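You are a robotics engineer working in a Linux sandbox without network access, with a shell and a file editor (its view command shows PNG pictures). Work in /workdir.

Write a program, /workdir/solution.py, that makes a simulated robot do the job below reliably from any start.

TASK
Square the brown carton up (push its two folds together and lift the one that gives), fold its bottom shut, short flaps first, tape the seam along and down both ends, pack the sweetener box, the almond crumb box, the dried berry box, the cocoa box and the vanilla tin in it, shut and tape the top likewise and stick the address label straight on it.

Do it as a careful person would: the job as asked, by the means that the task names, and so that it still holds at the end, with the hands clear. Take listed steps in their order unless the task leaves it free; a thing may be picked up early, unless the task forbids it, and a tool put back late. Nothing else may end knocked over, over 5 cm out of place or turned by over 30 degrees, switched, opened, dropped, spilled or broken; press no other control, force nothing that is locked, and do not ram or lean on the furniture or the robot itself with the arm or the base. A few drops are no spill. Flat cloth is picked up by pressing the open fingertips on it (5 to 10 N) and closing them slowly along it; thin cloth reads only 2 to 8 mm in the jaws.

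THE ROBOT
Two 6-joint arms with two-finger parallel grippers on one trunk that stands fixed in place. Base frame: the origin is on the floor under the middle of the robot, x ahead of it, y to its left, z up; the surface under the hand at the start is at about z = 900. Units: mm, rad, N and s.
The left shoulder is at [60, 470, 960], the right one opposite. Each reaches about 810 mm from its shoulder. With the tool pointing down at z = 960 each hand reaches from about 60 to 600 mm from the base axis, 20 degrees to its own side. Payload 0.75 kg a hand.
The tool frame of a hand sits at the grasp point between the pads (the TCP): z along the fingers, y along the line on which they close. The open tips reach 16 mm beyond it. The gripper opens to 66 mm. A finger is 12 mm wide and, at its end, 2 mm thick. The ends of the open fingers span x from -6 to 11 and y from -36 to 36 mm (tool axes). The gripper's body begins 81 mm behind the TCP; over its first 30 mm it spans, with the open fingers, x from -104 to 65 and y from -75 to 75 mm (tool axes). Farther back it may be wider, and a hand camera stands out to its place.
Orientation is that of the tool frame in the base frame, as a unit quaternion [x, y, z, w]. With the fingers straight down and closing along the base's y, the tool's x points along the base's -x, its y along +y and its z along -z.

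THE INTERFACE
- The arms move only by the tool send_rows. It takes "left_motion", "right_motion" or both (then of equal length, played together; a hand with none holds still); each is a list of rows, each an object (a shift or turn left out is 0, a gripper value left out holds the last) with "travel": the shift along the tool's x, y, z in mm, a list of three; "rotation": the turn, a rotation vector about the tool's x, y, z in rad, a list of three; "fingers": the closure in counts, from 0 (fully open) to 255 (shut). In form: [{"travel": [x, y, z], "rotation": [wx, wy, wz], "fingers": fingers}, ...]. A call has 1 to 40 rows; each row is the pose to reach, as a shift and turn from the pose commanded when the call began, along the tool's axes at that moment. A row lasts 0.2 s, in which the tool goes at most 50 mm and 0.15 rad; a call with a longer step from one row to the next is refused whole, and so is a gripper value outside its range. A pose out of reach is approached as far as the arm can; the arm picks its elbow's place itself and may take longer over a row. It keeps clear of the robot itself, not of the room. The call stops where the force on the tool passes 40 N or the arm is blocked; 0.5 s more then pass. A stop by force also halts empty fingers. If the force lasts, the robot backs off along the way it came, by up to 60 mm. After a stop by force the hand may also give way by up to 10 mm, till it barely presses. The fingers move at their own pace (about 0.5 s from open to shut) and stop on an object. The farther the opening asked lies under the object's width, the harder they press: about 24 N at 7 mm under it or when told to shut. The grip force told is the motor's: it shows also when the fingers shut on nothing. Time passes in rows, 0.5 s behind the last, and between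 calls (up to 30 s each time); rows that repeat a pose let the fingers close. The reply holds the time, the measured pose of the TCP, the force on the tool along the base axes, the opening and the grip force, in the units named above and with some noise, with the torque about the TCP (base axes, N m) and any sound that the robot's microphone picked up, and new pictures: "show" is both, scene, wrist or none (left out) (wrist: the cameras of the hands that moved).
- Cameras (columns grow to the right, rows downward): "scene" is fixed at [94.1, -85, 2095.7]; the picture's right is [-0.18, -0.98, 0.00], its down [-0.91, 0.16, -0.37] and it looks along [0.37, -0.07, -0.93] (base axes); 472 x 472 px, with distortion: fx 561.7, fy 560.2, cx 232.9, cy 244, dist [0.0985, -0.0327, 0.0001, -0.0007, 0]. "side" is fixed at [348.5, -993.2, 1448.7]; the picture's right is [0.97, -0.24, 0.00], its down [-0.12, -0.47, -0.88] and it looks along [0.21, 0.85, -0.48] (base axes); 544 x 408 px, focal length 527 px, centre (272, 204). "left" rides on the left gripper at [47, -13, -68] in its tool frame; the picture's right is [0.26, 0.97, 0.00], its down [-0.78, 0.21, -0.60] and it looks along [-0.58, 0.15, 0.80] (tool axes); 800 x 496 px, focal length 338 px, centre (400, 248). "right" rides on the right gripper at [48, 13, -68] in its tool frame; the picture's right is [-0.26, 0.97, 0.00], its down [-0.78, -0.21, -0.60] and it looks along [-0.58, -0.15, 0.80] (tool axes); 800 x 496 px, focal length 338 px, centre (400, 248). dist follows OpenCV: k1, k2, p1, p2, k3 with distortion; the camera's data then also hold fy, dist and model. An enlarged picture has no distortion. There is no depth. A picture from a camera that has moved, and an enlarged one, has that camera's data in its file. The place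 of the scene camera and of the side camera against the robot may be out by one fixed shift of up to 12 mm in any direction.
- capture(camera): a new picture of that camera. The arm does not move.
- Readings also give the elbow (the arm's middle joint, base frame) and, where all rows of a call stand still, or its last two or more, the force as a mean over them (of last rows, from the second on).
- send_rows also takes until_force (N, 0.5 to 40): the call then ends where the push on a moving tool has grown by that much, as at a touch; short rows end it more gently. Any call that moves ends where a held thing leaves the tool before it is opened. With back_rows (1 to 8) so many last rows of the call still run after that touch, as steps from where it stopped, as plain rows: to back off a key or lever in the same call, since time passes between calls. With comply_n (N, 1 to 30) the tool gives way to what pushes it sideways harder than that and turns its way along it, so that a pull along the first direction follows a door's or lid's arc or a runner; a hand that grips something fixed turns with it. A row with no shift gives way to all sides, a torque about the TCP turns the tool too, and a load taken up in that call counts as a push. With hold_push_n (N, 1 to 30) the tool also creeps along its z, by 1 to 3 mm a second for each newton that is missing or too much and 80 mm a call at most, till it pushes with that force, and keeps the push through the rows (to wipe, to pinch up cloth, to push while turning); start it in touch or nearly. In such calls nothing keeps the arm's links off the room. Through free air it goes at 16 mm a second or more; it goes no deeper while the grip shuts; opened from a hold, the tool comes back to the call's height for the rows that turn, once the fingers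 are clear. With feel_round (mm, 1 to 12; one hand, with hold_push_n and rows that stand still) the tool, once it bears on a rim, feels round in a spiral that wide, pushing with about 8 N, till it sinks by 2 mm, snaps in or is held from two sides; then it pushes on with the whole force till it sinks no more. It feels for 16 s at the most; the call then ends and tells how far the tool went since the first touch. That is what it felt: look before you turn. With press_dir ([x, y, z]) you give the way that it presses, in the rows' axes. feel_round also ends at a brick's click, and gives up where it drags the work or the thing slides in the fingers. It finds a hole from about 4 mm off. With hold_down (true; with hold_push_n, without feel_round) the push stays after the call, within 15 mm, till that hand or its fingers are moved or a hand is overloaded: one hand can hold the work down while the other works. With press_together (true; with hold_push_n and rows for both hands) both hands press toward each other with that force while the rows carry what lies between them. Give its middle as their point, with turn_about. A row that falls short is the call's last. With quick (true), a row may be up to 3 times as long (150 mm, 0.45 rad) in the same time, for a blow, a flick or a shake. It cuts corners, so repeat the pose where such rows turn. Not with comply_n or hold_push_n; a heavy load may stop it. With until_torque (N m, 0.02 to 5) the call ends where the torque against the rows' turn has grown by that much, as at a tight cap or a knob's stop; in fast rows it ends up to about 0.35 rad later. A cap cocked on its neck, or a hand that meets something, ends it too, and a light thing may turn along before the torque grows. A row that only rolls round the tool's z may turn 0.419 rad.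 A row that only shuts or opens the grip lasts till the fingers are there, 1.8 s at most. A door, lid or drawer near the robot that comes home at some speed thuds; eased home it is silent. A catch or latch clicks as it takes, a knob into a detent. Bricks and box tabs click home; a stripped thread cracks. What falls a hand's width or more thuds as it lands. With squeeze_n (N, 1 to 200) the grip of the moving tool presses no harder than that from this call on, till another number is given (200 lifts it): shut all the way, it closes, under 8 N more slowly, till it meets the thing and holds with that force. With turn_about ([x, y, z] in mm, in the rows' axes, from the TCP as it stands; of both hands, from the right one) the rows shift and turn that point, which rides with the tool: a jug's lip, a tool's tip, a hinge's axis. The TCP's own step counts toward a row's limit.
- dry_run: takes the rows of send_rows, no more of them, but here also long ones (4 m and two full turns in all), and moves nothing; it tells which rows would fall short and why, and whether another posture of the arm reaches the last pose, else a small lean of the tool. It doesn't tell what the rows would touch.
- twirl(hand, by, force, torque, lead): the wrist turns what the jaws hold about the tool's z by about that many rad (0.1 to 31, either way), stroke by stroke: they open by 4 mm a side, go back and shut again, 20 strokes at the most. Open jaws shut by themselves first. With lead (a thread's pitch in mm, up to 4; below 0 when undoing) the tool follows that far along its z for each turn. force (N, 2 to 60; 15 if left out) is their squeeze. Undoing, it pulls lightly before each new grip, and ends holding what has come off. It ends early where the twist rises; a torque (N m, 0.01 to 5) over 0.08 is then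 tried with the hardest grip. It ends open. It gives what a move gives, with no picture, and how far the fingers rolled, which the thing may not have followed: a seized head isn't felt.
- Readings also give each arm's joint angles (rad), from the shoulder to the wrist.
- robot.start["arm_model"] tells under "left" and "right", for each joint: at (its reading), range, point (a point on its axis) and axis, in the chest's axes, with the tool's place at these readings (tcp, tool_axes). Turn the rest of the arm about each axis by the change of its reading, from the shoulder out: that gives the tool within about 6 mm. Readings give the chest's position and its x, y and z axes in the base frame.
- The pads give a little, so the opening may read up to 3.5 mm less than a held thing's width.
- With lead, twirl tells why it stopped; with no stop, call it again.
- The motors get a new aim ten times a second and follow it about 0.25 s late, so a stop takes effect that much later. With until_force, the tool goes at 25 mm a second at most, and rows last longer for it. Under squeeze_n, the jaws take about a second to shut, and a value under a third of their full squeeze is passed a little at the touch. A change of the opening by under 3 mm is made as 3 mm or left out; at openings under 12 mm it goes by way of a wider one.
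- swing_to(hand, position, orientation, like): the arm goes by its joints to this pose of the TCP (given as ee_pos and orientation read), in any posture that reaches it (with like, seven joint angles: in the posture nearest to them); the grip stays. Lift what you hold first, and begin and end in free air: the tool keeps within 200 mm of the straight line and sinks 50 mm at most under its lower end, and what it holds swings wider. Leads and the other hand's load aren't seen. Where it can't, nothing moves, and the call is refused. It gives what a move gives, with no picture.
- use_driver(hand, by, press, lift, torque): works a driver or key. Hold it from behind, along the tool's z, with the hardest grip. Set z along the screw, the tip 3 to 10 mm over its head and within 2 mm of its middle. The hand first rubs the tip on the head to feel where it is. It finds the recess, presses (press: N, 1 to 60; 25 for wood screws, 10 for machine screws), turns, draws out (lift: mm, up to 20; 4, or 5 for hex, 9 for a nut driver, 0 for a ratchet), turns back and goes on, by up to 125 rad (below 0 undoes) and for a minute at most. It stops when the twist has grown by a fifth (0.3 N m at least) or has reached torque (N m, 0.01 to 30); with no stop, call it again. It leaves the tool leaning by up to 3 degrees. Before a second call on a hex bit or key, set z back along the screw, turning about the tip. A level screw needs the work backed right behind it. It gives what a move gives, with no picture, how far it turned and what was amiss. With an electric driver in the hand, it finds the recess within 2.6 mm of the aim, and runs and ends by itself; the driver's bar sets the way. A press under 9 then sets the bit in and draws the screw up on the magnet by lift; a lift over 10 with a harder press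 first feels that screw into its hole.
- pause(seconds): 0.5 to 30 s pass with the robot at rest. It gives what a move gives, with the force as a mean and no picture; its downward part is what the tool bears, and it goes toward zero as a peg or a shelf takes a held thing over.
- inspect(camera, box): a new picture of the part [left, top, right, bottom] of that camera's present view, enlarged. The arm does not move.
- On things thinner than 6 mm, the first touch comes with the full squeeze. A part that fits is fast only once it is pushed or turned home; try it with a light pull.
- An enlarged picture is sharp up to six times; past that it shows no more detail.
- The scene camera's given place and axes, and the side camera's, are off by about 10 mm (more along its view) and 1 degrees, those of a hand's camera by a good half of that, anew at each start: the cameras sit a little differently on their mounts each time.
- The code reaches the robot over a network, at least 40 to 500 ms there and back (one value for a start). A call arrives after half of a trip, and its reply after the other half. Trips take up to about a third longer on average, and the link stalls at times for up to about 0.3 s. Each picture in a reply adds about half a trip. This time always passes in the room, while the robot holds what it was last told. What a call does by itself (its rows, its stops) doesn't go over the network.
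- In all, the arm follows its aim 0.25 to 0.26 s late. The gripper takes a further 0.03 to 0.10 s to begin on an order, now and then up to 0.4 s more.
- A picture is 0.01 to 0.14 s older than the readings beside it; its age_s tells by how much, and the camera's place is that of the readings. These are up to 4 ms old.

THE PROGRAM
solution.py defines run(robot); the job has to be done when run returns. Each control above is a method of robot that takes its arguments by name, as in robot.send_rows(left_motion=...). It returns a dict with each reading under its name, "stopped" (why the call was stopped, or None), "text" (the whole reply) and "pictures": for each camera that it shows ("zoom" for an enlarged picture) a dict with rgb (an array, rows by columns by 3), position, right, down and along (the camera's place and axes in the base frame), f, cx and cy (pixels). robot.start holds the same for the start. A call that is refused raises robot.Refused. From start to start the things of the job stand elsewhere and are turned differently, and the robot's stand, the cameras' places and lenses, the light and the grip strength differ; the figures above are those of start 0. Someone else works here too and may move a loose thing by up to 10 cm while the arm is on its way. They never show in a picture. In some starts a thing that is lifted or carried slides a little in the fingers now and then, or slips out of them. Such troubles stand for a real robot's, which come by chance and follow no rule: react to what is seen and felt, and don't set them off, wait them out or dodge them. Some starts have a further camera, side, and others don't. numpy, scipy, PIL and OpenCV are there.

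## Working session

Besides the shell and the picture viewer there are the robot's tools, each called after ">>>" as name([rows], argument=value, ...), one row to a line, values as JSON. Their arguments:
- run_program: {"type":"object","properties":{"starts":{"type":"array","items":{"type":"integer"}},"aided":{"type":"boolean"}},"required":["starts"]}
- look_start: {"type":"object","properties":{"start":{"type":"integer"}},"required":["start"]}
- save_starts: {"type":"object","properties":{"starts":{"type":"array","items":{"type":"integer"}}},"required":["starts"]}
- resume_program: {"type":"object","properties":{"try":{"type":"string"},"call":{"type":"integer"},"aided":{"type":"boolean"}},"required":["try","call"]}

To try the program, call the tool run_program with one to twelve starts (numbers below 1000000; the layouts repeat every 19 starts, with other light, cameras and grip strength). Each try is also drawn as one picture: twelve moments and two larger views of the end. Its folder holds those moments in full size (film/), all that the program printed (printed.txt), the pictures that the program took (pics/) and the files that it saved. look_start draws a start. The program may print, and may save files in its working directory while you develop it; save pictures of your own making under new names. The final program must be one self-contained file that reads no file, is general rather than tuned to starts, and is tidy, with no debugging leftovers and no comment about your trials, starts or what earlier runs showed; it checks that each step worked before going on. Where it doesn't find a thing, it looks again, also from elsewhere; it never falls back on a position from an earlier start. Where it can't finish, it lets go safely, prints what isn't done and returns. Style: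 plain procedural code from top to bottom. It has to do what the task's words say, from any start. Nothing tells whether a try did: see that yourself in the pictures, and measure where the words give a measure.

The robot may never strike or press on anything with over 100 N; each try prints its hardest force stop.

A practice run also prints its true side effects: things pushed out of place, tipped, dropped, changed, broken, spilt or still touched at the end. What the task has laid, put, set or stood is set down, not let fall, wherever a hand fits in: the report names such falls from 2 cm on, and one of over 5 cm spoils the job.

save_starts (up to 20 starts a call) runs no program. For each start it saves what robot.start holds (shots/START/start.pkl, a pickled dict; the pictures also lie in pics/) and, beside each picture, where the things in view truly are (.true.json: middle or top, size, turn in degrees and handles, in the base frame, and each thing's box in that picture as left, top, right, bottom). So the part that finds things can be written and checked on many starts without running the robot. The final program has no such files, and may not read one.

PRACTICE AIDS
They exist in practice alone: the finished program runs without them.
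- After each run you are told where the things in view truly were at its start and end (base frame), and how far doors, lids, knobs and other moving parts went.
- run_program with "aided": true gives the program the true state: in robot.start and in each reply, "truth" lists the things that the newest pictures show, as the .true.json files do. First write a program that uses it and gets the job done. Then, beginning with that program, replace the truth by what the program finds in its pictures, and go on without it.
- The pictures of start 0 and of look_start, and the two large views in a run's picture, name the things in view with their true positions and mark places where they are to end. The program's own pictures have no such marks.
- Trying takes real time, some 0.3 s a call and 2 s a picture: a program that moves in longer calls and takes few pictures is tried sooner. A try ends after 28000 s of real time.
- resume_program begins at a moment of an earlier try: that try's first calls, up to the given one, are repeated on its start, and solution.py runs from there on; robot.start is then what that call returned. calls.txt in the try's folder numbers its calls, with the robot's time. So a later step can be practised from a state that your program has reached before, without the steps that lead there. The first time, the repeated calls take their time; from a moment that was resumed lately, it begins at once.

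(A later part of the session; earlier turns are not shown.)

```bash
cd /workdir; cat dev/k2.py dev/devlib.py dev/truth.py dev/vt.py dev/mk.py dev/r1.py dev/u.py
```

```text
def run(robot):
    dev_begin(robot); dev_quiet(); park('left','right')
    if not T('red tape gun') and not S.get('dry'): S['truth']['red tape gun']={'centre':[T('sweetener box')['centre'][0]-92,T('sweetener box')['centre'][1]-646,929],'yaw':0}
    for n in ITEMS: S[n]=dev_item(n)
    s=S['sweetener box']; S['board']=(at(s,-90,45,-14),s[1]); S['edge']=330 if s[0][0]>590 else 280; S['label']=see_label(0); S['gun']=see_gun(0)
    t=T('brown carton'); f=flat_frame(*t['centre'][:2],t['yaw']+90); cam=vec(S['dcams']['scene']['position'])
    dev_keep('all'); dev_keep('board',at(S['board'],0,0,40),230); dev_keep('gun',S['gun'][0],200); dev_keep('flat',at(f,0,-72,0),270)
    spots=[at(f,-40,30,8),at(f,50,0,8),at(f,-30,-170,8),at(S['board'],0,-45,14),at(S['board'],-10,-110,14)]; g=np.random.default_rng(1)
    for h in('right','left'):
        c=[]
        for _ in range(4000):
            k=g.integers(5); p=spots[k]+(cam-spots[k])*g.uniform(130,330)/(cam-spots[k])[2]
            R=aim(heading(p-SHOULDER[h])+g.uniform(-75,75),g.uniform(5,55),g.choice([-90,90,-90,90,0,-45,45])); q=inverse(h,p,R)
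            if q is None or stretch(h,p,R)>REACH-15 or stretch(h,p,R)<230 or q[4]<.3 or abs(q[3])>2.2 or abs(q[5])>2.7 or abs(R[:,2]@unit(cam-p))>.66: continue
            if clearance(h,p,R,0,surroundings())>50: c.append((q,p,R,k))
        ch=[c[0]]
        while len(ch)<14: ch.append(max(c,key=lambda a:min(norm((a[0]-b[0])*(2.5,2,2,1,1.3,.3)) for b in ch)))
        while ch:
            a=min(ch,key=lambda a:np.abs(a[0]-S[h]['q']).max()); ch=[b for b in ch if b is not a]
            swing(**{h:(a[1],a[2],0)}); dev_keep('tip',spots[a[3]],120,hand=h,q=S['read'][h+'_joint angles'])
        park(h); out=[]
        for P in ([at(S['board'],-5,-55,14),at(f,0,0,7),at(f,-30,-170,7)] if h=='right' else [at(S['board'],-5,-55,14),at(f,-30,60,7)]):
            for dip,az in((80,0),(45,-30),(45,30)):
                R=aim(heading(P-SHOULDER[h])+az,dip)
                if not(reachable(h,P,R) and reachable(h,P+60*UP,R)) or clearance(h,P+22*UP,R,0,surroundings()[3:])<18: continue
                swing(**{h:above(h,(P,R,0),150)}); move(**{h:(P+16*UP,R)}); lower_until_stopped(h,45,5)
                out.append((S['read'].get(h+'_joint angles'),where(h),P)); print(h,P,dip,az,'%.1f'%(where(h)[0][2]-P[2])); lift_off(h,150,30)
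        park(h); pickle.dump(out,open(f'touch_{h}.pkl','wb'))
# ---- development aids
import pickle
from PIL import Image
np.set_printoptions(precision=1, suppress=True, linewidth=200)
def dev_note(r):
    S['now']={t['name']:t for t in r.get('truth',[])} if 'truth' in r else S.get('now',{})
    S.setdefault('truth',{}).update(S['now'])
    if r.get('stopped'): print('  STOP',S['calls'],r['stopped'])
    if r.get('heard'): print('  HEARD',S['calls'],r['heard'])
    if 'short' in r.get('text','').split('truth')[0]: print('  SHORT',S['calls'],[l for l in r['text'].split('\n') if 'short' in l][:2])
def dev_reach(h,p,R,q,q0):
    global Q_LOW,Q_HIGH
    a,b=Q_LOW,Q_HIGH; Q_LOW,Q_HIGH=a-9,b+9; print('  REACH',h,p,R[:,2]*100,round(stretch(h,p,R)),'from',q0,'to',inverse(h,p,within_reach(h,p,R))); Q_LOW,Q_HIGH=a,b
def dev_path(paths): pass
def ckpt(name):
    st={k:v for k,v in S.items() if k not in('robot','read')}
    pickle.dump(st,open(f'ck_{name}.pkl','wb')); print('CKPT',name,S['calls'],'t',S['read'].get('t'))
def rep(h,tag=''):
    e=np.degrees(rotvec(where(h)[1]@goal(h)[1].T))
    print(S['calls'],tag,h[0],where(h)[0].round(),'lag',lag(h),'rot %.1f'%norm(e),'F',vec(S['read'][h+'_wrist_force']).astype(int),'w',width(h))
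def cart(tag=''):
    o=['']
    for n,t in S.get('now',{}).items():
        if n=='brown carton': o[0]=f"C{vec(t['centre']).astype(int)} y{t['yaw']:.0f} t{t['tilt']}"
        elif n.startswith('brown carton') and 'now' in t and abs(t['now'])>=1.5:
            w=n.split(); o.append(w[2][0].upper()+w[3][0]+f"={t['now']:.0f}")
    print('   ',S['calls'],tag,' '.join(o[:1]+sorted(o[1:])))
def tell(word,tag=''):
    for n,t in S.get('now',{}).items():
        if word in n: print('   ',tag,n,t['centre'],t.get('yaw'),t.get('tilt'),t.get('handles',''))
def snap(cam,P=None,rad=200,name='s'):
    if S.get('dry') or cam not in S['dcams'] and P is not None: return
    if P is None: p=note(S['robot'].capture(camera=cam))['pictures'][cam]
    else:
        c=S['dcams'][cam]; d=P-vec(c['position']); z=d@vec(c['along']); h,w=c['shape']
        u=vec(c['cx']+c['f']*(d@vec(c['right']))/z,c['cy']+c['f']*(d@vec(c['down']))/z); s=min(h/2,rad*c['f']/z); sx=s*w/h
        u=np.clip(u,[sx,s],[w-sx,h-s])
        p=note(S['robot'].inspect(camera=cam,box=[int(max(0,u[0]-sx)),int(max(0,u[1]-s)),int(min(w,u[0]+sx)),int(min(h,u[1]+s))]))['pictures']['zoom']
    Image.fromarray(p['rgb']).save(name+'.png')
def dev_begin(robot):
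    S.update(robot=robot,read=dict(robot.start),heard=[],calls=0)
    if STATES: S.update(min(STATES,key=lambda st: norm(forward('right',st['right']['q'])[0]-where('right')[0])+norm(forward('left',st['left']['q'])[0]-where('left')[0])+sum(norm(vec(t['centre'])-vec(st['truth'][t['name']]['centre'])) for t in robot.start.get('truth',[]) if t['name'] in st['truth'] and 'centre' in t)))
    else:
        S['dcams']={k:{**{a:b for a,b in c.items() if a!='rgb'},'shape':c['rgb'].shape[:2]} for k,c in robot.start['pictures'].items() if k in('scene','side')}
        for h in SHOULDER: restart_arm(h)
    for h in SHOULDER: S[h]={**EMPTY,**S[h]}; S[h]['goal']=in_full(S[h]['goal'],S[h]['goal'])
    dev_note(robot.start)
import builtins
def dev_quiet():
    "prints go to log.txt; only CKPT/FAILED/STOP lines to stdout"
    if S.get('dry'): return
    f=open('log.txt','w')
    def p(*a,**k):
        builtins.print(*a,file=f,flush=True)
        if str(a[0]).strip().startswith(('FAILED','STOP','!')): builtins.print(*a)
    globals()['print']=p
def true_frame():
    t=T('brown carton'); f=vec(t['centre'])*[1,1,0]; a=wrap(t['yaw']+90,180)
    ref=vec(S['now']['brown carton inside top']['centre']) if 'brown carton inside top' in S['now'] else S['carton'][0]
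    o=min((f+s*73.5*rz(a)[:,0] for s in(1,-1)),key=lambda o:norm((o-ref)[:2])); return flat_frame(*o[:2],a)
def rel(h,tag=''):
    if not S.get('dry'): print('   ',tag,h[0],'in carton',local(true_frame(),where(h)[0]),'lag',lag(h)@S['carton'][1],'F',(vec(S['read'][h+'_wrist_force'])@S['carton'][1]).astype(int))
def moved():
    if not S.get('dry'): f=true_frame(); print('       carton moved',local(S['carton'],f[0])[:2],'turn %.1f'%wrap(heading(f[1][:,0])-heading(S['carton'][1][:,0])))
# ---- perception by the true state (development)
def T(name): return S['truth'].get(name) or S['truth'].get('brown carton '+name)
def dev_keep(tag,P=None,rad=200,cam='scene',**more):
    "saves a picture with the truth and the readings, for offline work on the vision"
    if S.get('dry'): return
    if P is None: p=note(S['robot'].capture(camera=cam))['pictures'][cam]
    else:
        c=S['dcams'][cam]; d=P-vec(c['position']); z=d@vec(c['along']); h,w=c['shape']
        u=vec(c['cx']+c['f']*(d@vec(c['right']))/z,c['cy']+c['f']*(d@vec(c['down']))/z); s=min(h/2,rad*c['f']/z)
        u=np.clip(u,[s,s],[w-s,h-s])
        p=note(S['robot'].inspect(camera=cam,box=[int(max(0,u[0]-s)),int(max(0,u[1]-s)),int(min(w,u[0]+s)),int(min(h,u[1]+s))]))['pictures']['zoom']
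    p=dict(p); p['rgb']=cv2.imencode('.png',p['rgb'])[1]
    pickle.dump(dict(pic=p,now=S['now'],truth=S['truth'],hands={h:where(h) for h in SHOULDER},goals={h:goal(h) for h in SHOULDER},
        state={k:v for k,v in S.items() if k in ITEMS or k in('carton','board','label','gun','bench','packing')},**more),open(f"v_{S['calls']:03d}_{tag}.pkl",'wb'))
def dev_calibration():
    t=T('brown carton'); f=flat_frame(*t['centre'][:2],t['yaw']+90); cam=vec(S['dcams']['scene']['position']) if 'dcams' in S else vec(300,0,2100)
    spots=[at(f,20,5,8),at(f,20,-150,8),at(S['board'],10,-50,14)]
    dev_keep('all'); dev_keep('board',at(S['board'],0,0,40),230); dev_keep('gun',S['gun'][0],200); dev_keep('label',S['label'][0],130)
    for k,g in enumerate(spots): dev_keep('bg%d'%k,g,110,spot=k)
    for h,R,todo in(('right',aim(0,15,-90),((1,230),(1,75),(0,75),(0,230),(2,170))),('left',aim(-75,20,-90),((2,260),(2,170),(0,140)))):
        for k,z in todo:
            g=spots[k]; p=g+(cam-g)*z/(cam-g)[2]
            if not reachable(h,p,R): print('   no calibration pose',h,k,z); continue
            swing(**{h:(p,R,0)}); dev_keep('tip',g,110,spot=k,hand=h)
        park(h)
def dev_fresh():
    if not S.get('dry'): wait(0.5)
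def dev_noise(f,mm=2.0,deg=1.0):
    g=np.random.default_rng(S['calls']); return f[0]+vec(*g.normal(0,mm,2),0),rz(g.normal(0,deg))@f[1]
def dev_item(name):
    t=T(name); return flat_frame(*t['centre'][:2],wrap(t['yaw']+90,180),t['centre'][2]-ITEMS[name][0][2]/2)
def survey():
    park('left','right')
    if not T('red tape gun') and not S.get('dry'):
        swing(right=(vec(380,-600,1100),aim(0,70))); note(S['robot'].capture(camera='right')); park('right')
    for n in ITEMS: S[n]=dev_item(n)
    s=S['sweetener box']; S['board']=(at(s,-90,45,-14),s[1])
    S['edge']=330 if s[0][0]>590 else 280; S['label']=see_label(0); S['gun']=see_gun(0); dev_calibration()
def see_label(keep=1):
    if keep: dev_keep('label',S['label'][0],130)
    t=T('address label'); return flat_frame(*t['centre'][:2],t['yaw']+90,TABLE+LABEL_HEIGHT)
def see_gun(keep=1):
    if keep: dev_keep('gun',S['gun'][0],200)
    t=T('red tape gun'); return flat_frame(*t['centre'][:2],t['yaw'],TABLE+GUN_HEIGHT)
def see_item(name):
    if S.get('dry'): return S[name]
    dev_keep('item',S[name][0],140,name=name)
    return dev_noise(dev_item(name))
def see_flat(expected=None):
    if S.get('dry') and expected: return expected
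    t=T('brown carton'); f=flat_frame(*t['centre'][:2],t['yaw']+90)
    dev_keep('flat',at(f,0,-72,0),270)
    return dev_noise((at(f,0,105,0),f[1]))
def see_carton(end,*angles):
    if S.get('dry'): return S['carton']
    dev_keep('carton',at(S['carton'],0,0,100),210,end=end,angles=angles)
    f=true_frame(); print('    carton',f[0][:2],'psi %.1f'%heading(f[1][:,0])); cart()
    return dev_noise(f)
def dev_gun_true():
    t=T('red tape gun'); c,h=vec(t['centre']),vec(t['handles'][0])
    G=where('right')[1]@GRIP.T; want=unit(c-h); have=unit(G@vec(93.5,18.5,0))
    G=rot(np.cross(have,want))@G
    if abs(G[2,1])>.4: G=rot(want*(G[2,2]-cos(t['tilt']))/(np.cross(G[:,2],want)[2]))@G
    return c,G
def dev_roller(step=None):
    if S.get('dry'): return
    o=''
    if 'red tape gun' in S['now']:
        c,G=dev_gun_true(); f=true_frame(); o='true %s yaw %.0f'%(local(f,c+G@ROLLER).round(),wrap(heading(-G[:,2])-heading(f[1][:,0])))
        o+=' lean %.0f moved %s %.0f'%(np.degrees(np.arctan2(*((G[:,0]@f[1])[1:]*(1,-1)))),local(S['carton'],f[0])[:2].round(),wrap(heading(f[1][:,0])-heading(S['carton'][1][:,0])))
    fl='' and ' '.join('%.0f'%t['now'] for n,t in sorted(S['now'].items()) if 'flap' in n and n.split()[2] in('front','back') and t['now']>30)
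    print('  ',S['calls'],[round(float(a)) if np.ndim(a)==0 else vec(a).round().astype(int).tolist() for a in step],'lag',(lag('right')@S['carton'][1]).round(),o,'w',width('right'))
def see_held_gun(gun):
    if S.get('dry'): return gun
    dev_keep('roller',at(gun,70,-10,0),190,gun=gun); c,G=dev_gun_true()
    ray=unit(c+G@ROLLER-vec(S['dcams']['scene']['position'])); return c-ray*(ray@(c+G@ROLLER-at(gun,*ROLLER))),G
def label_is_off():
    return S.get('dry') or norm(vec(T('address label')['centre'])-S['label'][0])>30
def dev_show(end,tag):
    if S.get('dry'): return
    c=see_carton(end); snap('side',at(c,0,0,LID[end]-30),150,end+'_'+tag+'_side')
    swing(left=(at(c,0,200,LID[end]+30),c[1]@aim(-90,30),OPEN)); snap('left',None,0,end+'_'+tag+'_left'); park('left')
def dev_wrist(hand,tag):
    dev_keep('wrist',cam=hand,hand=hand,name=tag)
def see_bare_seam(end):
    if S.get('dry'): return [],90
    S['on ends']={-1:3,1:3}
    require(min(T(w+' '+end+' flap')['now'] for w in('front','back'))>80,'not taped')
    return [],90
def see_flap(end,hand):
    if S.get('dry'):
        k='dryflap'+end+hand; S[k]=S.get(k,-1)+1
        return {'topleft':[-40,42,42,52],'topright':[-35,52]}.get(end+hand,[0,52])[S[k]]
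    S['carton']=see_carton(end,90,52); return T(('front ' if (hand=='right')==(end=='bottom') else 'back ')+end+' flap')['now']
"offline vision bench: loads the sources and the saved pictures"
import sys,os,glob,pickle,time,re,numpy as np,cv2
os.chdir('/workdir'); np.set_printoptions(precision=1,suppress=True,linewidth=200)
for f in ['src/a_base.py','src/b_world.py','src/c1_pictures.py','src/c2_finding.py']: exec(compile(open(f).read(),f,'exec'))
SC={}
def dev_score(n,s,**k): SC[n]=s; SC.update(k)
def load(f):
    d=pickle.load(open(f,'rb')); d['pic']['rgb']=cv2.imdecode(d['pic']['rgb'],1); return d
def where(h): return S['hands'][h]
def tframe(t,z,turn=90,period=180): return flat_frame(*t['centre'][:2],wrap(t['yaw']+turn,period),z)
def err(f,g,period=180): return '-none-' if f is None else '%3.0f %3.0f %4.1f'%(*(f[0]-g[0])[:2],wrap(heading(f[1][:,0])-heading(g[1][:,0]),period))
def draw(view,solids,name,blocks=()):
    im=np.uint8(np.clip(view['rgb']*255,0,255))[...,::-1].copy()
    for p in solids: cv2.polylines(im,[cv2.convexHull(np.int32(np.clip(pixels(view,p),-9e3,9e3)))],True,(0,255,0),1)
    cv2.putText(im,name,(3,14),0,.5,(0,255,255),1); return im
def montage(ims,cols,w=400,out='pics/m.png'):
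    ims=[cv2.resize(i,(w,w*i.shape[0]//i.shape[1]),interpolation=cv2.INTER_AREA) for i in ims]; h=max(i.shape[0] for i in ims)
    M=np.zeros((h*-(-len(ims)//cols),w*cols,3),np.uint8)
    for k,i in enumerate(ims): M[k//cols*h:k//cols*h+i.shape[0],k%cols*w:k%cols*w+w]=i
    cv2.imwrite(out,M)
def fit_camera(sights):
    "sights: (view, seen point, read point)"
    def res(e): return np.concatenate([*((pixels(corrected(v,e),p)-pixels(v,q))*norm(p-v['eye'])/v['f']/3 for v,q,p in sights),e/(10,10,14,1,1,1)])
    r=least_squares(res,np.zeros(6),loss='soft_l1',f_scale=1.5); return r.x,r.fun[:-6].reshape(-1,2)*3
def begin(run):
    S.clear(); a=load(run+'/v_002_all.pkl'); note_cameras({'scene':a['pic']}); S['cast']['left']=S['cast']['right']=vec(1.03,1,.97); sights=[]; sc=[]
    for f in sorted(glob.glob(run+'/v_*_tip.pkl')):
        d=load(f); S['hands']=d['hands']; v=as_view(d['pic'],'scene'); q=find_fingertips(v,d['hand']); sc.append(SC['tip'])
        if q is not None: sights.append((v,q,where(d['hand'])[0]))
    S['camera_error'],r=fit_camera(sights); return a,r,sc
RUNS=sorted(os.path.dirname(f) for f in glob.glob('runs/*/v_002_all.pkl'))
#!/usr/bin/env python3
"mk.py [run:ckpt ...] runner.py -> solution.py (src/a_base, vision given by $V, steps, devlib, runner)"
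import sys,os,pickle,base64,zlib,glob
a=sys.argv[1:]; sts=[]
while ':' in a[0]:
    run,ck=a.pop(0).split(':'); d=sorted(glob.glob(f'/workdir/runs/{run}')+glob.glob(f'/workdir/runs/{run}_*'))[0]
    st=pickle.load(open(f'{d}/ck_{ck}.pkl','rb')); print(d.split('/')[-1],'call',st['calls']); sts.append(st)
pre='import pickle,base64,zlib\nSTATES=pickle.loads(zlib.decompress(base64.b64decode(%r)))\n'%base64.b64encode(zlib.compress(pickle.dumps(sts))).decode()
fs=['src/a_base.py','src/b_world.py']+os.environ.get('V','dev/truth.py').split()+sorted(f[9:] for f in glob.glob('/workdir/src/[d-y]_*.py'))+['dev/devlib.py']+['dev/'+f for f in a]
open('/workdir/solution.py','w').write(pre+''.join(open('/workdir/'+f).read()+'\n' for f in fs))
def run(robot):
    dev_begin(robot); dev_quiet()
    steps=[('survey',lambda:(survey(),plan_places())),('pinch',lambda:S.update(flat=pinch_upper_layer())),('open',lambda:push_folds_together(S['flat'])),
      ('crease',crease_corners),('stand',stand_bottom_up),('long',fold_bottom),('taped',lambda:tape('bottom')),
      ('flipped',turn_over),('splayed',lambda:(bring_to(S['bench'],'top',0,0,25),splay_long_flaps(),bring_to(S['packing'],'top',0,-SPLAY)))]+[(n.split()[0],lambda n=n:pack(n)) for n in ITEMS]+[
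      ('top',fold_top),('taped2',lambda:tape('top')),('labelled',stick_label)]
    try:
        name='pre'
        if 'PRE' in globals(): PRE()
        for k,(name,f) in enumerate(steps):
            if k<S.get('step',0): continue
            f(); S['step']=k+1; ckpt(name)
            if name==globals().get('UNTIL'): return
        dev_show('top','end')
    except Failed as e:
        if S.get('dry'): raise
        print('FAILED',name,e)
        if 'carton' in S: snap('scene',at(S['carton'],0,0,100),260,'fail_scene'); snap('side',at(S['carton'],0,0,100),220,'fail_side')
UNTIL=None
```

```bash
cd /workdir; cat src/d_steps.py
```

```text
# ---------------------------------------------------------------- helpers for the steps

PARK = {'left': (vec(200, 560, 1150), aim(30, 80)), 'right': (vec(200, -560, 1150), aim(-30, 80))}


def require(ok, trouble):
    if not ok:
        raise Failed(trouble)


def holds(hand, size):
    return size - 4.5 < width(hand) < size + 3 and width(hand) > 1


def park(*hands):
    swing(**{h: PARK[h] for h in hands})


def back_off(hand, by, rise=0):
    """The pose that much farther back along the fingers, and higher."""
    return shifted(hand, -by * goal(hand)[1][:, 2] + rise * UP)


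def moved_with(pose, old, new):
    """The pose of a hand that takes the frame old to new."""
    turn = new[1] @ old[1].T
    return new[0] + turn @ (pose[0] - old[0]), turn @ pose[1]


def plan_places():
    """Where the carton is squared and where it stands: right of the board, clear of the gun."""
    x = max(S['board'][0][0], 470)
    board_edge = S['board'][0][1] - BOARD[1] / 2
    gun_edge = S['gun'][0][1] + 63
    S['prying'] = max(455, S['edge'] + 165), min(board_edge - 18, -60)
    S['squaring'] = flat_frame(x - 35, min(board_edge - 62, 10), 0)
    S['creasing'] = flat_frame(x - 20, max(board_edge - 175, min(board_edge - 110, gun_edge + 270)), 0)
    centre = vec(x - 85, min(board_edge - 135, -170), TABLE)
    S['bench'] = centre, rz(heading(centre - SHOULDER['right']))
    S['turning'] = flat_frame(centre[0] + 10, max(centre[1] - 12, min(board_edge - 147, gun_edge + 305)), 18)
    S['packing'] = vec(centre[0], min(board_edge - 255, -240), TABLE), S['bench'][1]


# ---------------------------------------------------------------- squaring the carton up

LIP, SLOT = 228.0, 185.0   # from the left fold: where the upper flap overhangs the lower, and where it is held
SKEW = -7                 # the right hand's turn in the plane of the flap that it holds


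def at_flap(flat, along, depth, height, skew):
    """The open right hand with its lower fingertip that far in from the flat carton's near edge."""
    R = flat[1] @ aim(0, 32, -90) @ ry(skew)
    return at(flat, depth - FLAT_REACH, -along, height) - R[:, 1] * OPEN / 2, R, OPEN


def left_tip_at(points, azimuths):
    """The shut left hand with its fingertips at the first of some low points that leaves it room."""
    things, tilts = surroundings()[1:], [aim(*a) for a in itertools.product(azimuths, (58, 52, 47, 43), (0, 30, -30))]
    for point in points:
        rooms = [(clearance('left', point, R, 0, things), R) for R in tilts
                 if stretch('left', point + 15 * UP, R) < REACH - 2]
        room, R = max(rooms, key=lambda r: min(r[0], 16) - r[1][2, 2], default=(0, None))
        if room > 8:
            return point, R, 0


def prying_way(flat, skew, table=0):
    """Along the table to the lower flap's edge, up over it, and in under the upper flap."""
    return [at_flap(flat, along, depth, table + height, turn) for along, depth, height, turn in (
        (LIP, -18, 4, skew), (LIP, -13, 1, skew), (LIP, 10, 1, skew), (LIP, 11, 4, skew), (LIP, 14, 7, skew),
        (LIP - 8, 21, 8, skew), (SLOT, 34, 10, SKEW))]


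def plan_prying(flat):
    """The left hand's pose on the flat carton and the right hand's skew, if both hands get there."""
    def easy(p, R, _):
        q = inverse('right', p, R)
        return q is not None and q[4] > .25 and -2.6 < q[3] < 0 and stretch('right', p, R) > 190

    press = left_tip_at([at(flat, across, -along, 9) for along in (85, 70, 55, 42) for across in (-35, -85)],
                        range(-80, -29, 10))
    for skew in (-8, 0, 10, 20):
        if (press and at(flat, -18 - FLAT_REACH, -LIP, 0)[0] > S['edge'] + 8
                and all(easy(*pose) for pose in prying_way(flat, skew) + [at_flap(flat, LIP, -18, 110, skew)])):
            return press, skew


def touch_down(point):
    """Sets the shut right fingers down at a point, and gives their height there."""
    R = aim(heading(point - SHOULDER['right']), 82)
    swing(right=(point + 110 * UP, R, 0))
    move(speed=25, right=(point + 16 * UP, R))
    settle('right')
    return lower_until_stopped('right', 35)


def turn_flat(flat):
    """Turns the flat carton straight by a push on one end of a long edge, where there is room for that."""
    middle, angle, pushes = at(flat, 0, -FLAT_HALF, 0), -4 - heading(flat[1][:, 0]), []
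    for side, offset in itertools.product((1, -1), (155, 130, 105)):
        arm = flat[1] @ vec(-side * (FLAT_REACH + 7), -side * np.sign(angle) * offset, 0)
        travel = side * flat[1][:, 0] * np.radians(abs(angle)) * 115**2 / offset
        way = [middle + t * rz(t * angle / 2) @ travel + rz(t * angle) @ arm for t in np.linspace(0, 1, 5)]
        way.insert(0, way[0] - 16 * unit(travel))
        poses = [(p + 5 * UP, aim(heading(p - SHOULDER['right']), 82), 0) for p in way]
        if way[0][0] > S['edge'] + 10 and all(
                reachable('right', *p) and clearance('right', *p, surroundings()[1:]) > 14 for p in poses):
            pushes.append((abs((middle + travel)[0] - S['prying'][0]), way, middle + travel))
    if not pushes:
        return None
    _, way, middle = min(pushes, key=lambda push: push[0])
    print('shove', way[0], way[-1], angle)  #D
    height = touch_down(way[0]) + 3 - TABLE
    R = goal('right')[1]
    move(speed=9, right=[(p + height * UP, R) for p in way])
    move(speed=25, right=[(way[-1] + 8 * unit(way[0] - way[1]) + up * UP, R) for up in (14, 130)])
    return middle + FLAT_HALF * rz(-4)[:, 1], rz(-4)


def beside_board(flat, x):
    """The flat carton with its middle at x, and as near to the board as it fits."""
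    y = S['prying'][1] - FLAT_REACH * abs(flat[1][1, 0])
    return vec(x + FLAT_HALF * flat[1][0, 1], y, TABLE), flat[1]


def drag_flat(flat, target):
    """Presses on the flat carton's middle and slides it along."""
    print('shove drag', flat[0], target[0], heading(flat[1][:, 0]))  #D
    touch_down(at(flat, 0, -FLAT_HALF, 11))
    end = where('right')[0] + target[0] - flat[0]
    for _ in range(3):
        rest = (end - where('right')[0]) * (1, 1, 0)
        if norm(rest) > 3:
            move(speed=10, keep_trim=True, right=shifted('right', rest))
    lift_off('right', 120)
    return target


def pinch_upper_layer():
    """Holds the flat carton down, slides a finger between its layers and takes the upper long flap."""
    expected = None
    for _ in range(8):
        flat = see_flat(expected)
        plan = plan_prying(flat)
        if plan is None:
            target = beside_board(flat, S['prying'][0])
            if abs(heading(flat[1][:, 0]) + 4) < 6 or plan_prying((target[0] - 6 * Y, target[1])):
                expected = drag_flat(flat, target)
            else:
                expected = turn_flat(flat) or drag_flat(flat, beside_board(flat, S['edge'] + 215))
            park('right')
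            continue
        (point, R, _), skew = plan
        swing(left=above('left', (point, R, 0), 120), right=at_flap(flat, LIP, -18, 110, skew))
        move(speed=22, left=(point + 14 * UP, R), right=at_flap(flat, LIP, -18, 18, skew))
        settle('left', 'right')
        move(speed=8, keep_trim=True, left=[(point, R), (point, R, 0, -9 * UP)])
        lower_until_stopped('right', 38)
        tip, R = where('right')
        table = (tip + R[:, 1] * OPEN / 2)[2] - TABLE
        rep('left', 'press'); rep('right', 'table %.1f' % table); cart()  #D
        move(speed=4, keep_trim=True, right=prying_way(flat, skew, table))
        rep('right', 'in'); cart()  #D
        shut_slowly('right')
        rep('right', 'pinch'); cart()  #D
        held = holds('right', CARD)
        if not held:
            jaws('right', OPEN)
            move(speed=10, right=[at_flap(flat, LIP, -30, table + 8, skew), at_flap(flat, LIP, -30, 110, skew)])
        if held:
            move(speed=6, right=shifted('right', -12 * UP))
        lift_off('left', 120)
        if held:
            return see_flat(flat)
        park('left', 'right')
    raise Failed('the upper layer of the flat carton could not be pinched')


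def shut_slowly(hand):
    p, R, opening, _ = goal(hand)
    play({hand: [(p, R, opening * t) for t in np.linspace(1, 0, 8)[1:]]}, True)


def push_folds_together(flat):
    """Holds the left fold while the upper layer, with the right fold, is lifted and pushed at it."""
    move(speed=10, spin=2.5, right=moved_with(goal('right'), flat, S['squaring']))
    cart('placed')  #D
    along = S['squaring'][1][:, 1]
    stop = left_tip_at([at(S['squaring'], across, -15, 9) for across in (-30, -42, -60, -80)], (-75, -65, -55))
    require(stop, 'the left hand does not reach the left fold')
    point, R, _ = stop
    swing(left=above('left', stop, 110))
    move(speed=20, left=(point + 18 * UP, R))
    settle('left')
    move(speed=6, keep_trim=True, left=[(point, R), (point, R, 0, -8 * UP)])
    rep('left', 'stop'); cart()  #D
    start, held = goal('right')[:2]

    def opened(angle, wall):
        outward = along * sin(wall) + UP * cos(wall)
        return {'right': (start + SHORT_WALL * (along * (1 - cos(angle)) + UP * sin(angle)), held),
                'left': (point + 17 * (along * (1 - cos(wall)) + UP * sin(wall)) + 4 * (outward - UP), R, 0,
                         -(8 - wall / 20) * unit(outward + UP))}

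    move(speed=8, keep_trim=True, **together(opened(a, 0.85 * a) for a in range(12, 73, 12)))
    wait(6)
    rep('right', 'arc'); rep('left'); cart()  #D
    require(holds('right', CARD), 'the carton slipped from the fingers')
    move(speed=10, keep_trim=True, **together(opened(a, a) for a in (56, 40)))
    move(speed=12, left=above('left', (where('left')[0] + 12 * along, R, 0), 20),
         right=shifted('right', -35 * along + 15 * UP))
    cart('sprung')  #D
    lift_off('left', 110)
    park('left')


def crease_corners():
    """Leans the open tube on its left fold and bends it past square, so that it stays square."""
    def leaning(angle, roll, lift=0):
        frame = S['creasing'][0] + (lift + 1) * UP, rx(-roll)
        return (at(frame, -82, SHORT_WALL * (1 - cos(angle)) - SLOT, SHORT_WALL * sin(angle) + 6),
                frame[1] @ aim(0, 10, -90) @ ry(SKEW))

    for _ in range(3):
        move(speed=20, spin=5, right=leaning(40, 60, 35))
        cart('leaning')  #D
        move(speed=11, spin=3.5, right=[leaning(*a) for a in (
            (40, 60), (55, 60), (75, 55), (95, 40), (115, 22), (130, 8), (149, 3))])
        wait(8)
        rep('right', 'over'); cart()  #D
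        bent = lag('right')[2] < 26
        move(speed=12, right=[leaning(115, 4), leaning(90, 4, 10), leaning(90, 0, 50)])
        cart('hang')  #D
        require(holds('right', CARD), 'the carton slipped from the fingers')
        if bent:
            return
    raise Failed('the carton would not bend square')


def stand_bottom_up():
    """Turns the tube's near end up and stands it as near to its place as the arm reaches."""
    centre, axes = S['bench']

    def holding(back, lift, dip, along=60):
        return (at((centre, axes), SHORT_WALL / 2 - back, along, LID['bottom'] + 33 + lift),
                axes @ aim(0, dip, -90) @ ry(SKEW))

    while not reachable('right', *holding(8, 20, 88, 68)):
        centre = centre - 5 * axes[:, 0]
    p, R = goal('right')[:2]
    high = vec(p[0], (p[1] + holding(0, 0, 0)[0][1]) / 2, 1200)
    move(speed=25, spin=5, right=[(high - 40 * UP, aim(5, 20, -90) @ ry(SKEW)),
                                  (high, aim(20, 50, -90) @ ry(SKEW)), holding(60, 85, 72)])
    cart('up')  #D
    move(speed=9, spin=3, right=[holding(40, 48, 80), holding(16, 28, 86), holding(8, 20, 88)])
    lower_until_stopped('right', 45, 4)
    rep('right', 'stood'); cart()  #D
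    move(speed=5, right=[(where('right')[0] + shift * axes[:, 1], goal('right')[1]) for shift in (0, 8)])
    jaws('right', 22)
    move(speed=12, right=back_off('right', 55))
    cart('free')  #D
    S['carton'] = centre, axes
    park('right')


def holding_short_flap(end, side, across, angle=0, radius=52):
    out, up = on_flap(HALF_LENGTH, LID[end] + SHORT_HINGE, angle, radius)
    return at(S['carton'], across, side * out, up), S['carton'][1] @ rx(side * angle) @ aim(0, 82)


def pinch_short_flap(end, side, across):
    swing(right=(*holding_short_flap(end, side, across, 0, 108), 44))
    settle('right')
    move(speed=12, right=holding_short_flap(end, side, across))
    jaws('right', 0)
    return holds('right', CARD)


def drag_to(place):
    move(speed=9, spin=2.5, right=moved_with(goal('right'), S['carton'], place))
    S['carton'] = place


def by_end_walls(frame, height, gap=0, force=0):
    """Both hands, shut, at the carton's end walls."""
    along, reach = frame[1][:, 1], HALF_LENGTH + CARD / 2 + gap
    return {'left': (at(frame, 0, reach, height), frame[1] @ aim(-90, 33), 0, -force * along),
            'right': (at(frame, 0, -reach, height), frame[1] @ aim(62, 40), 0, force * along)}


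def by_long_walls(frame, height, gap=0, force=0):
    """The open right hand at the near wall, and the shut left one opposite the middle between its fingertips."""
    across, reach = frame[1][:, 0], HALF_WIDTH + 6 + gap
    return {'left': (at(frame, reach, 60, height), frame[1] @ aim(-110, 36), 0, -force * across),
            'right': (at(frame, -reach, 60, height), frame[1] @ aim(0, 48), OPEN, force * across)}


def slide_to(place, end, clamp):
    """Clamps the carton and moves it. Slanting fingertips slide on the card, so it follows only the way they press."""
    carton, height = S['carton'], LID[end] - 22
    swing(**{h: above(h, pose, 105) for h, pose in clamp(carton, height, 30).items()})
    move(speed=20, **clamp(carton, height, 20))
    settle('left', 'right', within=3)
    move(speed=6, keep_trim=True, **together([clamp(carton, height), clamp(carton, height, 0, 4)]))
    move(speed=7, spin=2, **clamp(place, height, 0, 4))
    rel('left', 'slid'); rel('right'); cart()  #D
    move(speed=12, **together([clamp(place, height), clamp(place, height, 22),
                               {h: above(h, pose, 105) for h, pose in clamp(place, height, 30).items()}]))
    S['carton'] = place
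    park('left', 'right')


def bring_to(place, end, short, long, within=16):
    """Finds the carton and, if need be, moves it to a place: by a short flap if they stand up."""
    aimed_turn = 0
    for attempt in range(5):
        S['carton'] = carton = see_carton(end, short, long)
        across, along, _ = local(carton, place[0])
        turn = wrap(heading(place[1][:, 0]) - heading(carton[1][:, 0]))
        if max(abs(across), abs(along), abs(turn) * 2.5) < within * (1 + attempt / 4):
            return
        if not short:
            if pinch_short_flap(end, -1, 0):
                drag_to(place)
            jaws('right', 30)
            move(speed=15, right=shifted('right', 55 * UP))
            park('right')
        elif (max(abs(across), abs(turn) * 2.5) > min(abs(along), within)
              and stretch('left', *by_long_walls(carton, LID[end] - 22)['left'][:2]) < REACH + 12):
            aimed_turn += np.clip(turn, -5, 5) * (attempt > 0)
            slide_to((place[0], rz(aimed_turn) @ place[1]), end, by_long_walls)
        else:
            slide_to((at(carton, 0, along, 0), place[1]), end, by_end_walls)
    raise Failed('the carton could not be brought to its place')


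def square_up():
    push_folds_together(pinch_upper_layer())
    crease_corners()
    stand_bottom_up()


# ---------------------------------------------------------------- folding flaps

SPLAY = 35   # how far the top's long flaps rest outward while the carton is packed


def on_short_flap(end, side, angle, radius, opening=OPEN):
    """The right hand, upright, with its inner fingertip on a short flap and its outer one off the carton."""
    out, up = on_flap(HALF_LENGTH, LID[end] + SHORT_HINGE, angle, radius, 1.5)
    return at(S['carton'], 20, side * (out + opening / 2), up), S['carton'][1] @ aim(0, 80), opening


def crease_short_flap(end, side):
    """Presses a short flap far in, as it springs back by two fifths: at its wall, or else down to the items."""
    squeeze = [on_short_flap(end, side, 130 + 22 * t, 42, OPEN - 45 * t) for t in np.linspace(0, 1, 8)]
    if end == 'top':
        squeeze = [on_short_flap(end, side, angle, 44) for angle in (133, 138, 143)]
    move(speed=7, right=[on_short_flap(end, side, a, r) for a, r in ((90, 46), (112, 43), (130, 42))])
    cart('130')  #D
    play({'right': squeeze})
    wait(9)
    rep('right', 'squeezed'); cart()  #D
    play({'right': squeeze[::-2] + squeeze[:1]})
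    move(speed=15, right=[on_short_flap(end, side, *a) for a in ((105, 42), (80, 42), (35, 100), (20, 108))])
    cart('free')  #D


def bend_short_flap(end, side, long):
    """Pinches a short flap, draws the carton to its place by it, and bends it half way in."""
    for _ in range(3):
        S['carton'] = see_carton(end, 0, long)
        bent = pinch_short_flap(end, side, 22)
        if bent:
            drag_to(S['bench'])
            move(speed=8, spin=4, right=[holding_short_flap(end, side, 22, a) for a in range(10, 51, 10)])
            wait(3)
            rep('right', 'bent'); cart()  #D
            bent = width('right') < 8
            move(speed=9, spin=5, right=[holding_short_flap(end, side, 22, a) for a in (40, 28 * bent)])
        jaws('right', 26)
        move(speed=15, right=back_off('right', 60))
        cart('free')  #D
        park('right')
        if bent:
            return
    raise Failed('a short flap would not bend')


def push_short_flaps_in(end, bent):
    """Pushes both short flaps in at once, so that the light carton stays where it is."""
    def left(angle, radius, outside=4):
        out, up = on_flap(HALF_LENGTH, LID[end] + SHORT_HINGE, angle, radius, outside)
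        force = S['carton'][1] @ vec(0, -cos(angle), -sin(angle)) * max(0, angle - 25) / 25
        return at(S['carton'], 20, out, up), S['carton'][1] @ aim(-90, 37, 90), 0, force

    def right(angle, radius, outside=0):
        p, R, opening = on_short_flap(end, -1, angle, radius)
        return p - outside * S['carton'][1][:, 1], R, opening

    swing(left=left(0, 110, 70), right=right(0, 110, 10))
    move(speed=20, left=left(bent - 15, 54, 14), right=right(bent - 15, 54, 12))
    settle('left', 'right')
    cart('ready')  #D
    angles = range(bent - 5, 81, 10)
    move(speed=6, left=[left(a, 54 - a / 15) for a in angles],
         right=[right(a, 54 - a / 15, max(0, 7 - max(a, 20) / 4)) for a in angles])
    cart('80')  #D
    move(speed=6, left=left(100, 47), right=right(90, 46))
    rep('left', 'in')  #D
    crease_short_flap(end, -1)
    move(speed=15, left=[left(80, 47)[:3], left(50, 50)[:3], left(20, 70, 70)])
    park('left', 'right')


def fold_short_flaps(end, long):
    """Folds both short flaps, while the long ones stand at that angle."""
    for side in (1, -1):
        bend_short_flap(end, side, long)
    S['carton'] = see_carton(end, 25, long)
    push_short_flaps_in(end, 25)
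    S['carton'] = see_carton(end, 70, long)
    swing(right=on_short_flap(end, 1, 35, 110))
    move(speed=20, right=on_short_flap(end, 1, 48, 50))
    settle('right')
    move(speed=7, right=on_short_flap(end, 1, 70, 47))
    crease_short_flap(end, 1)
    park('right')


def by_long_flap(end, hand, inward, up, push=(0, 0)):
    """The shut left hand by the far flap, or the open right one by the near flap; it pushes inward and down."""
    side, axes = MIRROR[hand], S['carton'][1]
    R, opening = (aim(-90, 36), 0) if hand == 'left' else (aim(0, 88), OPEN - 6)
    return (at(S['carton'], side * (inward - HALF_WIDTH), 60, LID[end] + LONG_HINGE + up), axes @ R, opening,
            axes @ vec(side * push[0], 0, -push[1]))


def on_long_flap(end, hand, angle, outside=0, newtons=0):
    out, up = on_flap(0, 0, angle, 56, 7 - max(angle, 0) / 18 + outside)
    return by_long_flap(end, hand, -out, up, (newtons * cos(angle), newtons * sin(angle)))


def crease_long_flap(end, hand, rest, backed_at, newtons):
    """Folds a long flap shut and lets it spring back, while the other hand backs the opposite side."""
    other = next(h for h in SHOULDER if h != hand)

    def backing(gap, push=0):
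        return by_long_walls(S['carton'], LID[end] + backed_at, gap, push)[other]

    def pushing(pose):
        return {hand: pose, other: backing(0, 0.75 * abs(pose[3] @ S['carton'][1][:, 0]))}

    edge = FLAP * sin(min(rest, 0))
    way = [by_long_flap(end, hand, inward, 50, (push, push / 3))
           for inward, push in ((edge - 40, 0), (edge - 16, 0), (edge / 2 - 5, 5), (8, 6), (27, newtons - 2))]
    if rest > 25:
        way = [on_long_flap(end, hand, rest - 12, outside) for outside in (22, 4)]
    swing(**{h: by_long_flap(end, h, -50 + edge * (h == hand), 115) for h in SHOULDER})
    move(speed=20, **{hand: way[0], other: backing(24)})
    settle('left', 'right', within=5)
    move(speed=6, keep_trim=True, **together(map(pushing, way[1:])))
    rel(hand, 'broken'); rel(other); cart()  #D
    move(speed=5, keep_trim=True, **together(pushing(on_long_flap(end, hand, angle, 0, newtons))
                                             for angle in (45, 55, 65, 80, 93) if angle > rest))
    rel(hand, 'shut'); rel(other); cart()  #D
    wait(4)
    move(speed=12, **{hand: [on_long_flap(end, hand, *a) for a in ((88,), (70, 5), (50, 10), (20, 30))],
                      other: [backing(0), backing(0), backing(0), backing(25)]})
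    cart('gable')  #D
    move(**{h: by_long_flap(end, h, -50, 115) for h in SHOULDER})
    park('left', 'right')


def fold_long_flap(end, hand, backed_at):
    """Creases the near flap with the right hand or the far one with the left, until it is seen to stay bent."""
    for newtons in (8.5, 11, 13, None):
        rest = see_flap(end, hand)
        if rest > 47:
            return
        require(newtons, 'a long flap would not fold')
        centre, axes = S['carton']
        turn = wrap(heading(S['bench'][1][:, 0]) - heading(axes[:, 0]))
        S['carton'] = centre, rz(np.clip(turn, -7, 7)) @ axes
        crease_long_flap(end, hand, rest, backed_at, newtons)


def fold_bottom():
    fold_short_flaps('bottom', 0)
    ckpt('short')  #D
    fold_long_flap('bottom', 'right', 6)
    fold_long_flap('bottom', 'left', -14)


def trap_short_flaps(rest):
    """Wedges the top's short flaps down with the open right hand, while the left bends the far flap over them."""
    carton = S['carton']
    gap, R = at(carton, -30, 0, LID['top'] + SHORT_HINGE), carton[1] @ aim(0, 80)

    def holding(angle, back=0):
        out, up = on_flap(HALF_WIDTH, LID['top'] + LONG_HINGE, angle, 46)
        axes = carton[1] @ ry(-angle) @ aim(-90, 26)
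        return at(carton, out, 72, up) - back * axes[:, 2], axes

    swing(right=(gap + 110 * UP, R, OPEN), left=(*holding(rest, 110), 44))
    move(speed=20, right=(gap + 32 * UP, R), left=holding(rest, 55))
    settle('left', 'right', within=2.5)
    move(speed=8, right=(gap - 27 * UP, R), left=holding(rest))
    jaws('left', 0)
    rel('right', 'wedge'); rel('left'); cart()  #D
    if holds('left', CARD):
        move(speed=7, spin=3.5, left=[holding(angle) for angle in np.linspace(rest, 72, 12)[1:]])
        wait(5)
        rel('left', 'bent'); rep('left'); cart()  #D
        move(speed=9, spin=5, left=[holding(angle) for angle in (60, 50, 40)])
        rest = 40
    jaws('left', 24)
    move(speed=15, left=holding(rest, 75), right=(gap + 40 * UP, R))
    cart('free')  #D
    move(left=shifted('left', 70 * UP), right=(gap + 110 * UP, R))
    park('left', 'right')


def fold_top():
    fold_short_flaps('top', -SPLAY)
    ckpt('topshort')  #D
    for attempt in range(4):
        rest = see_flap('top', 'left')
        if rest > 28:
            break
        require(attempt < 3, 'the short flaps would not stay down')
        trap_short_flaps(rest)
    ckpt('trapped')  #D
    fold_long_flap('top', 'right', -20)
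    fold_long_flap('top', 'left', -20)
```

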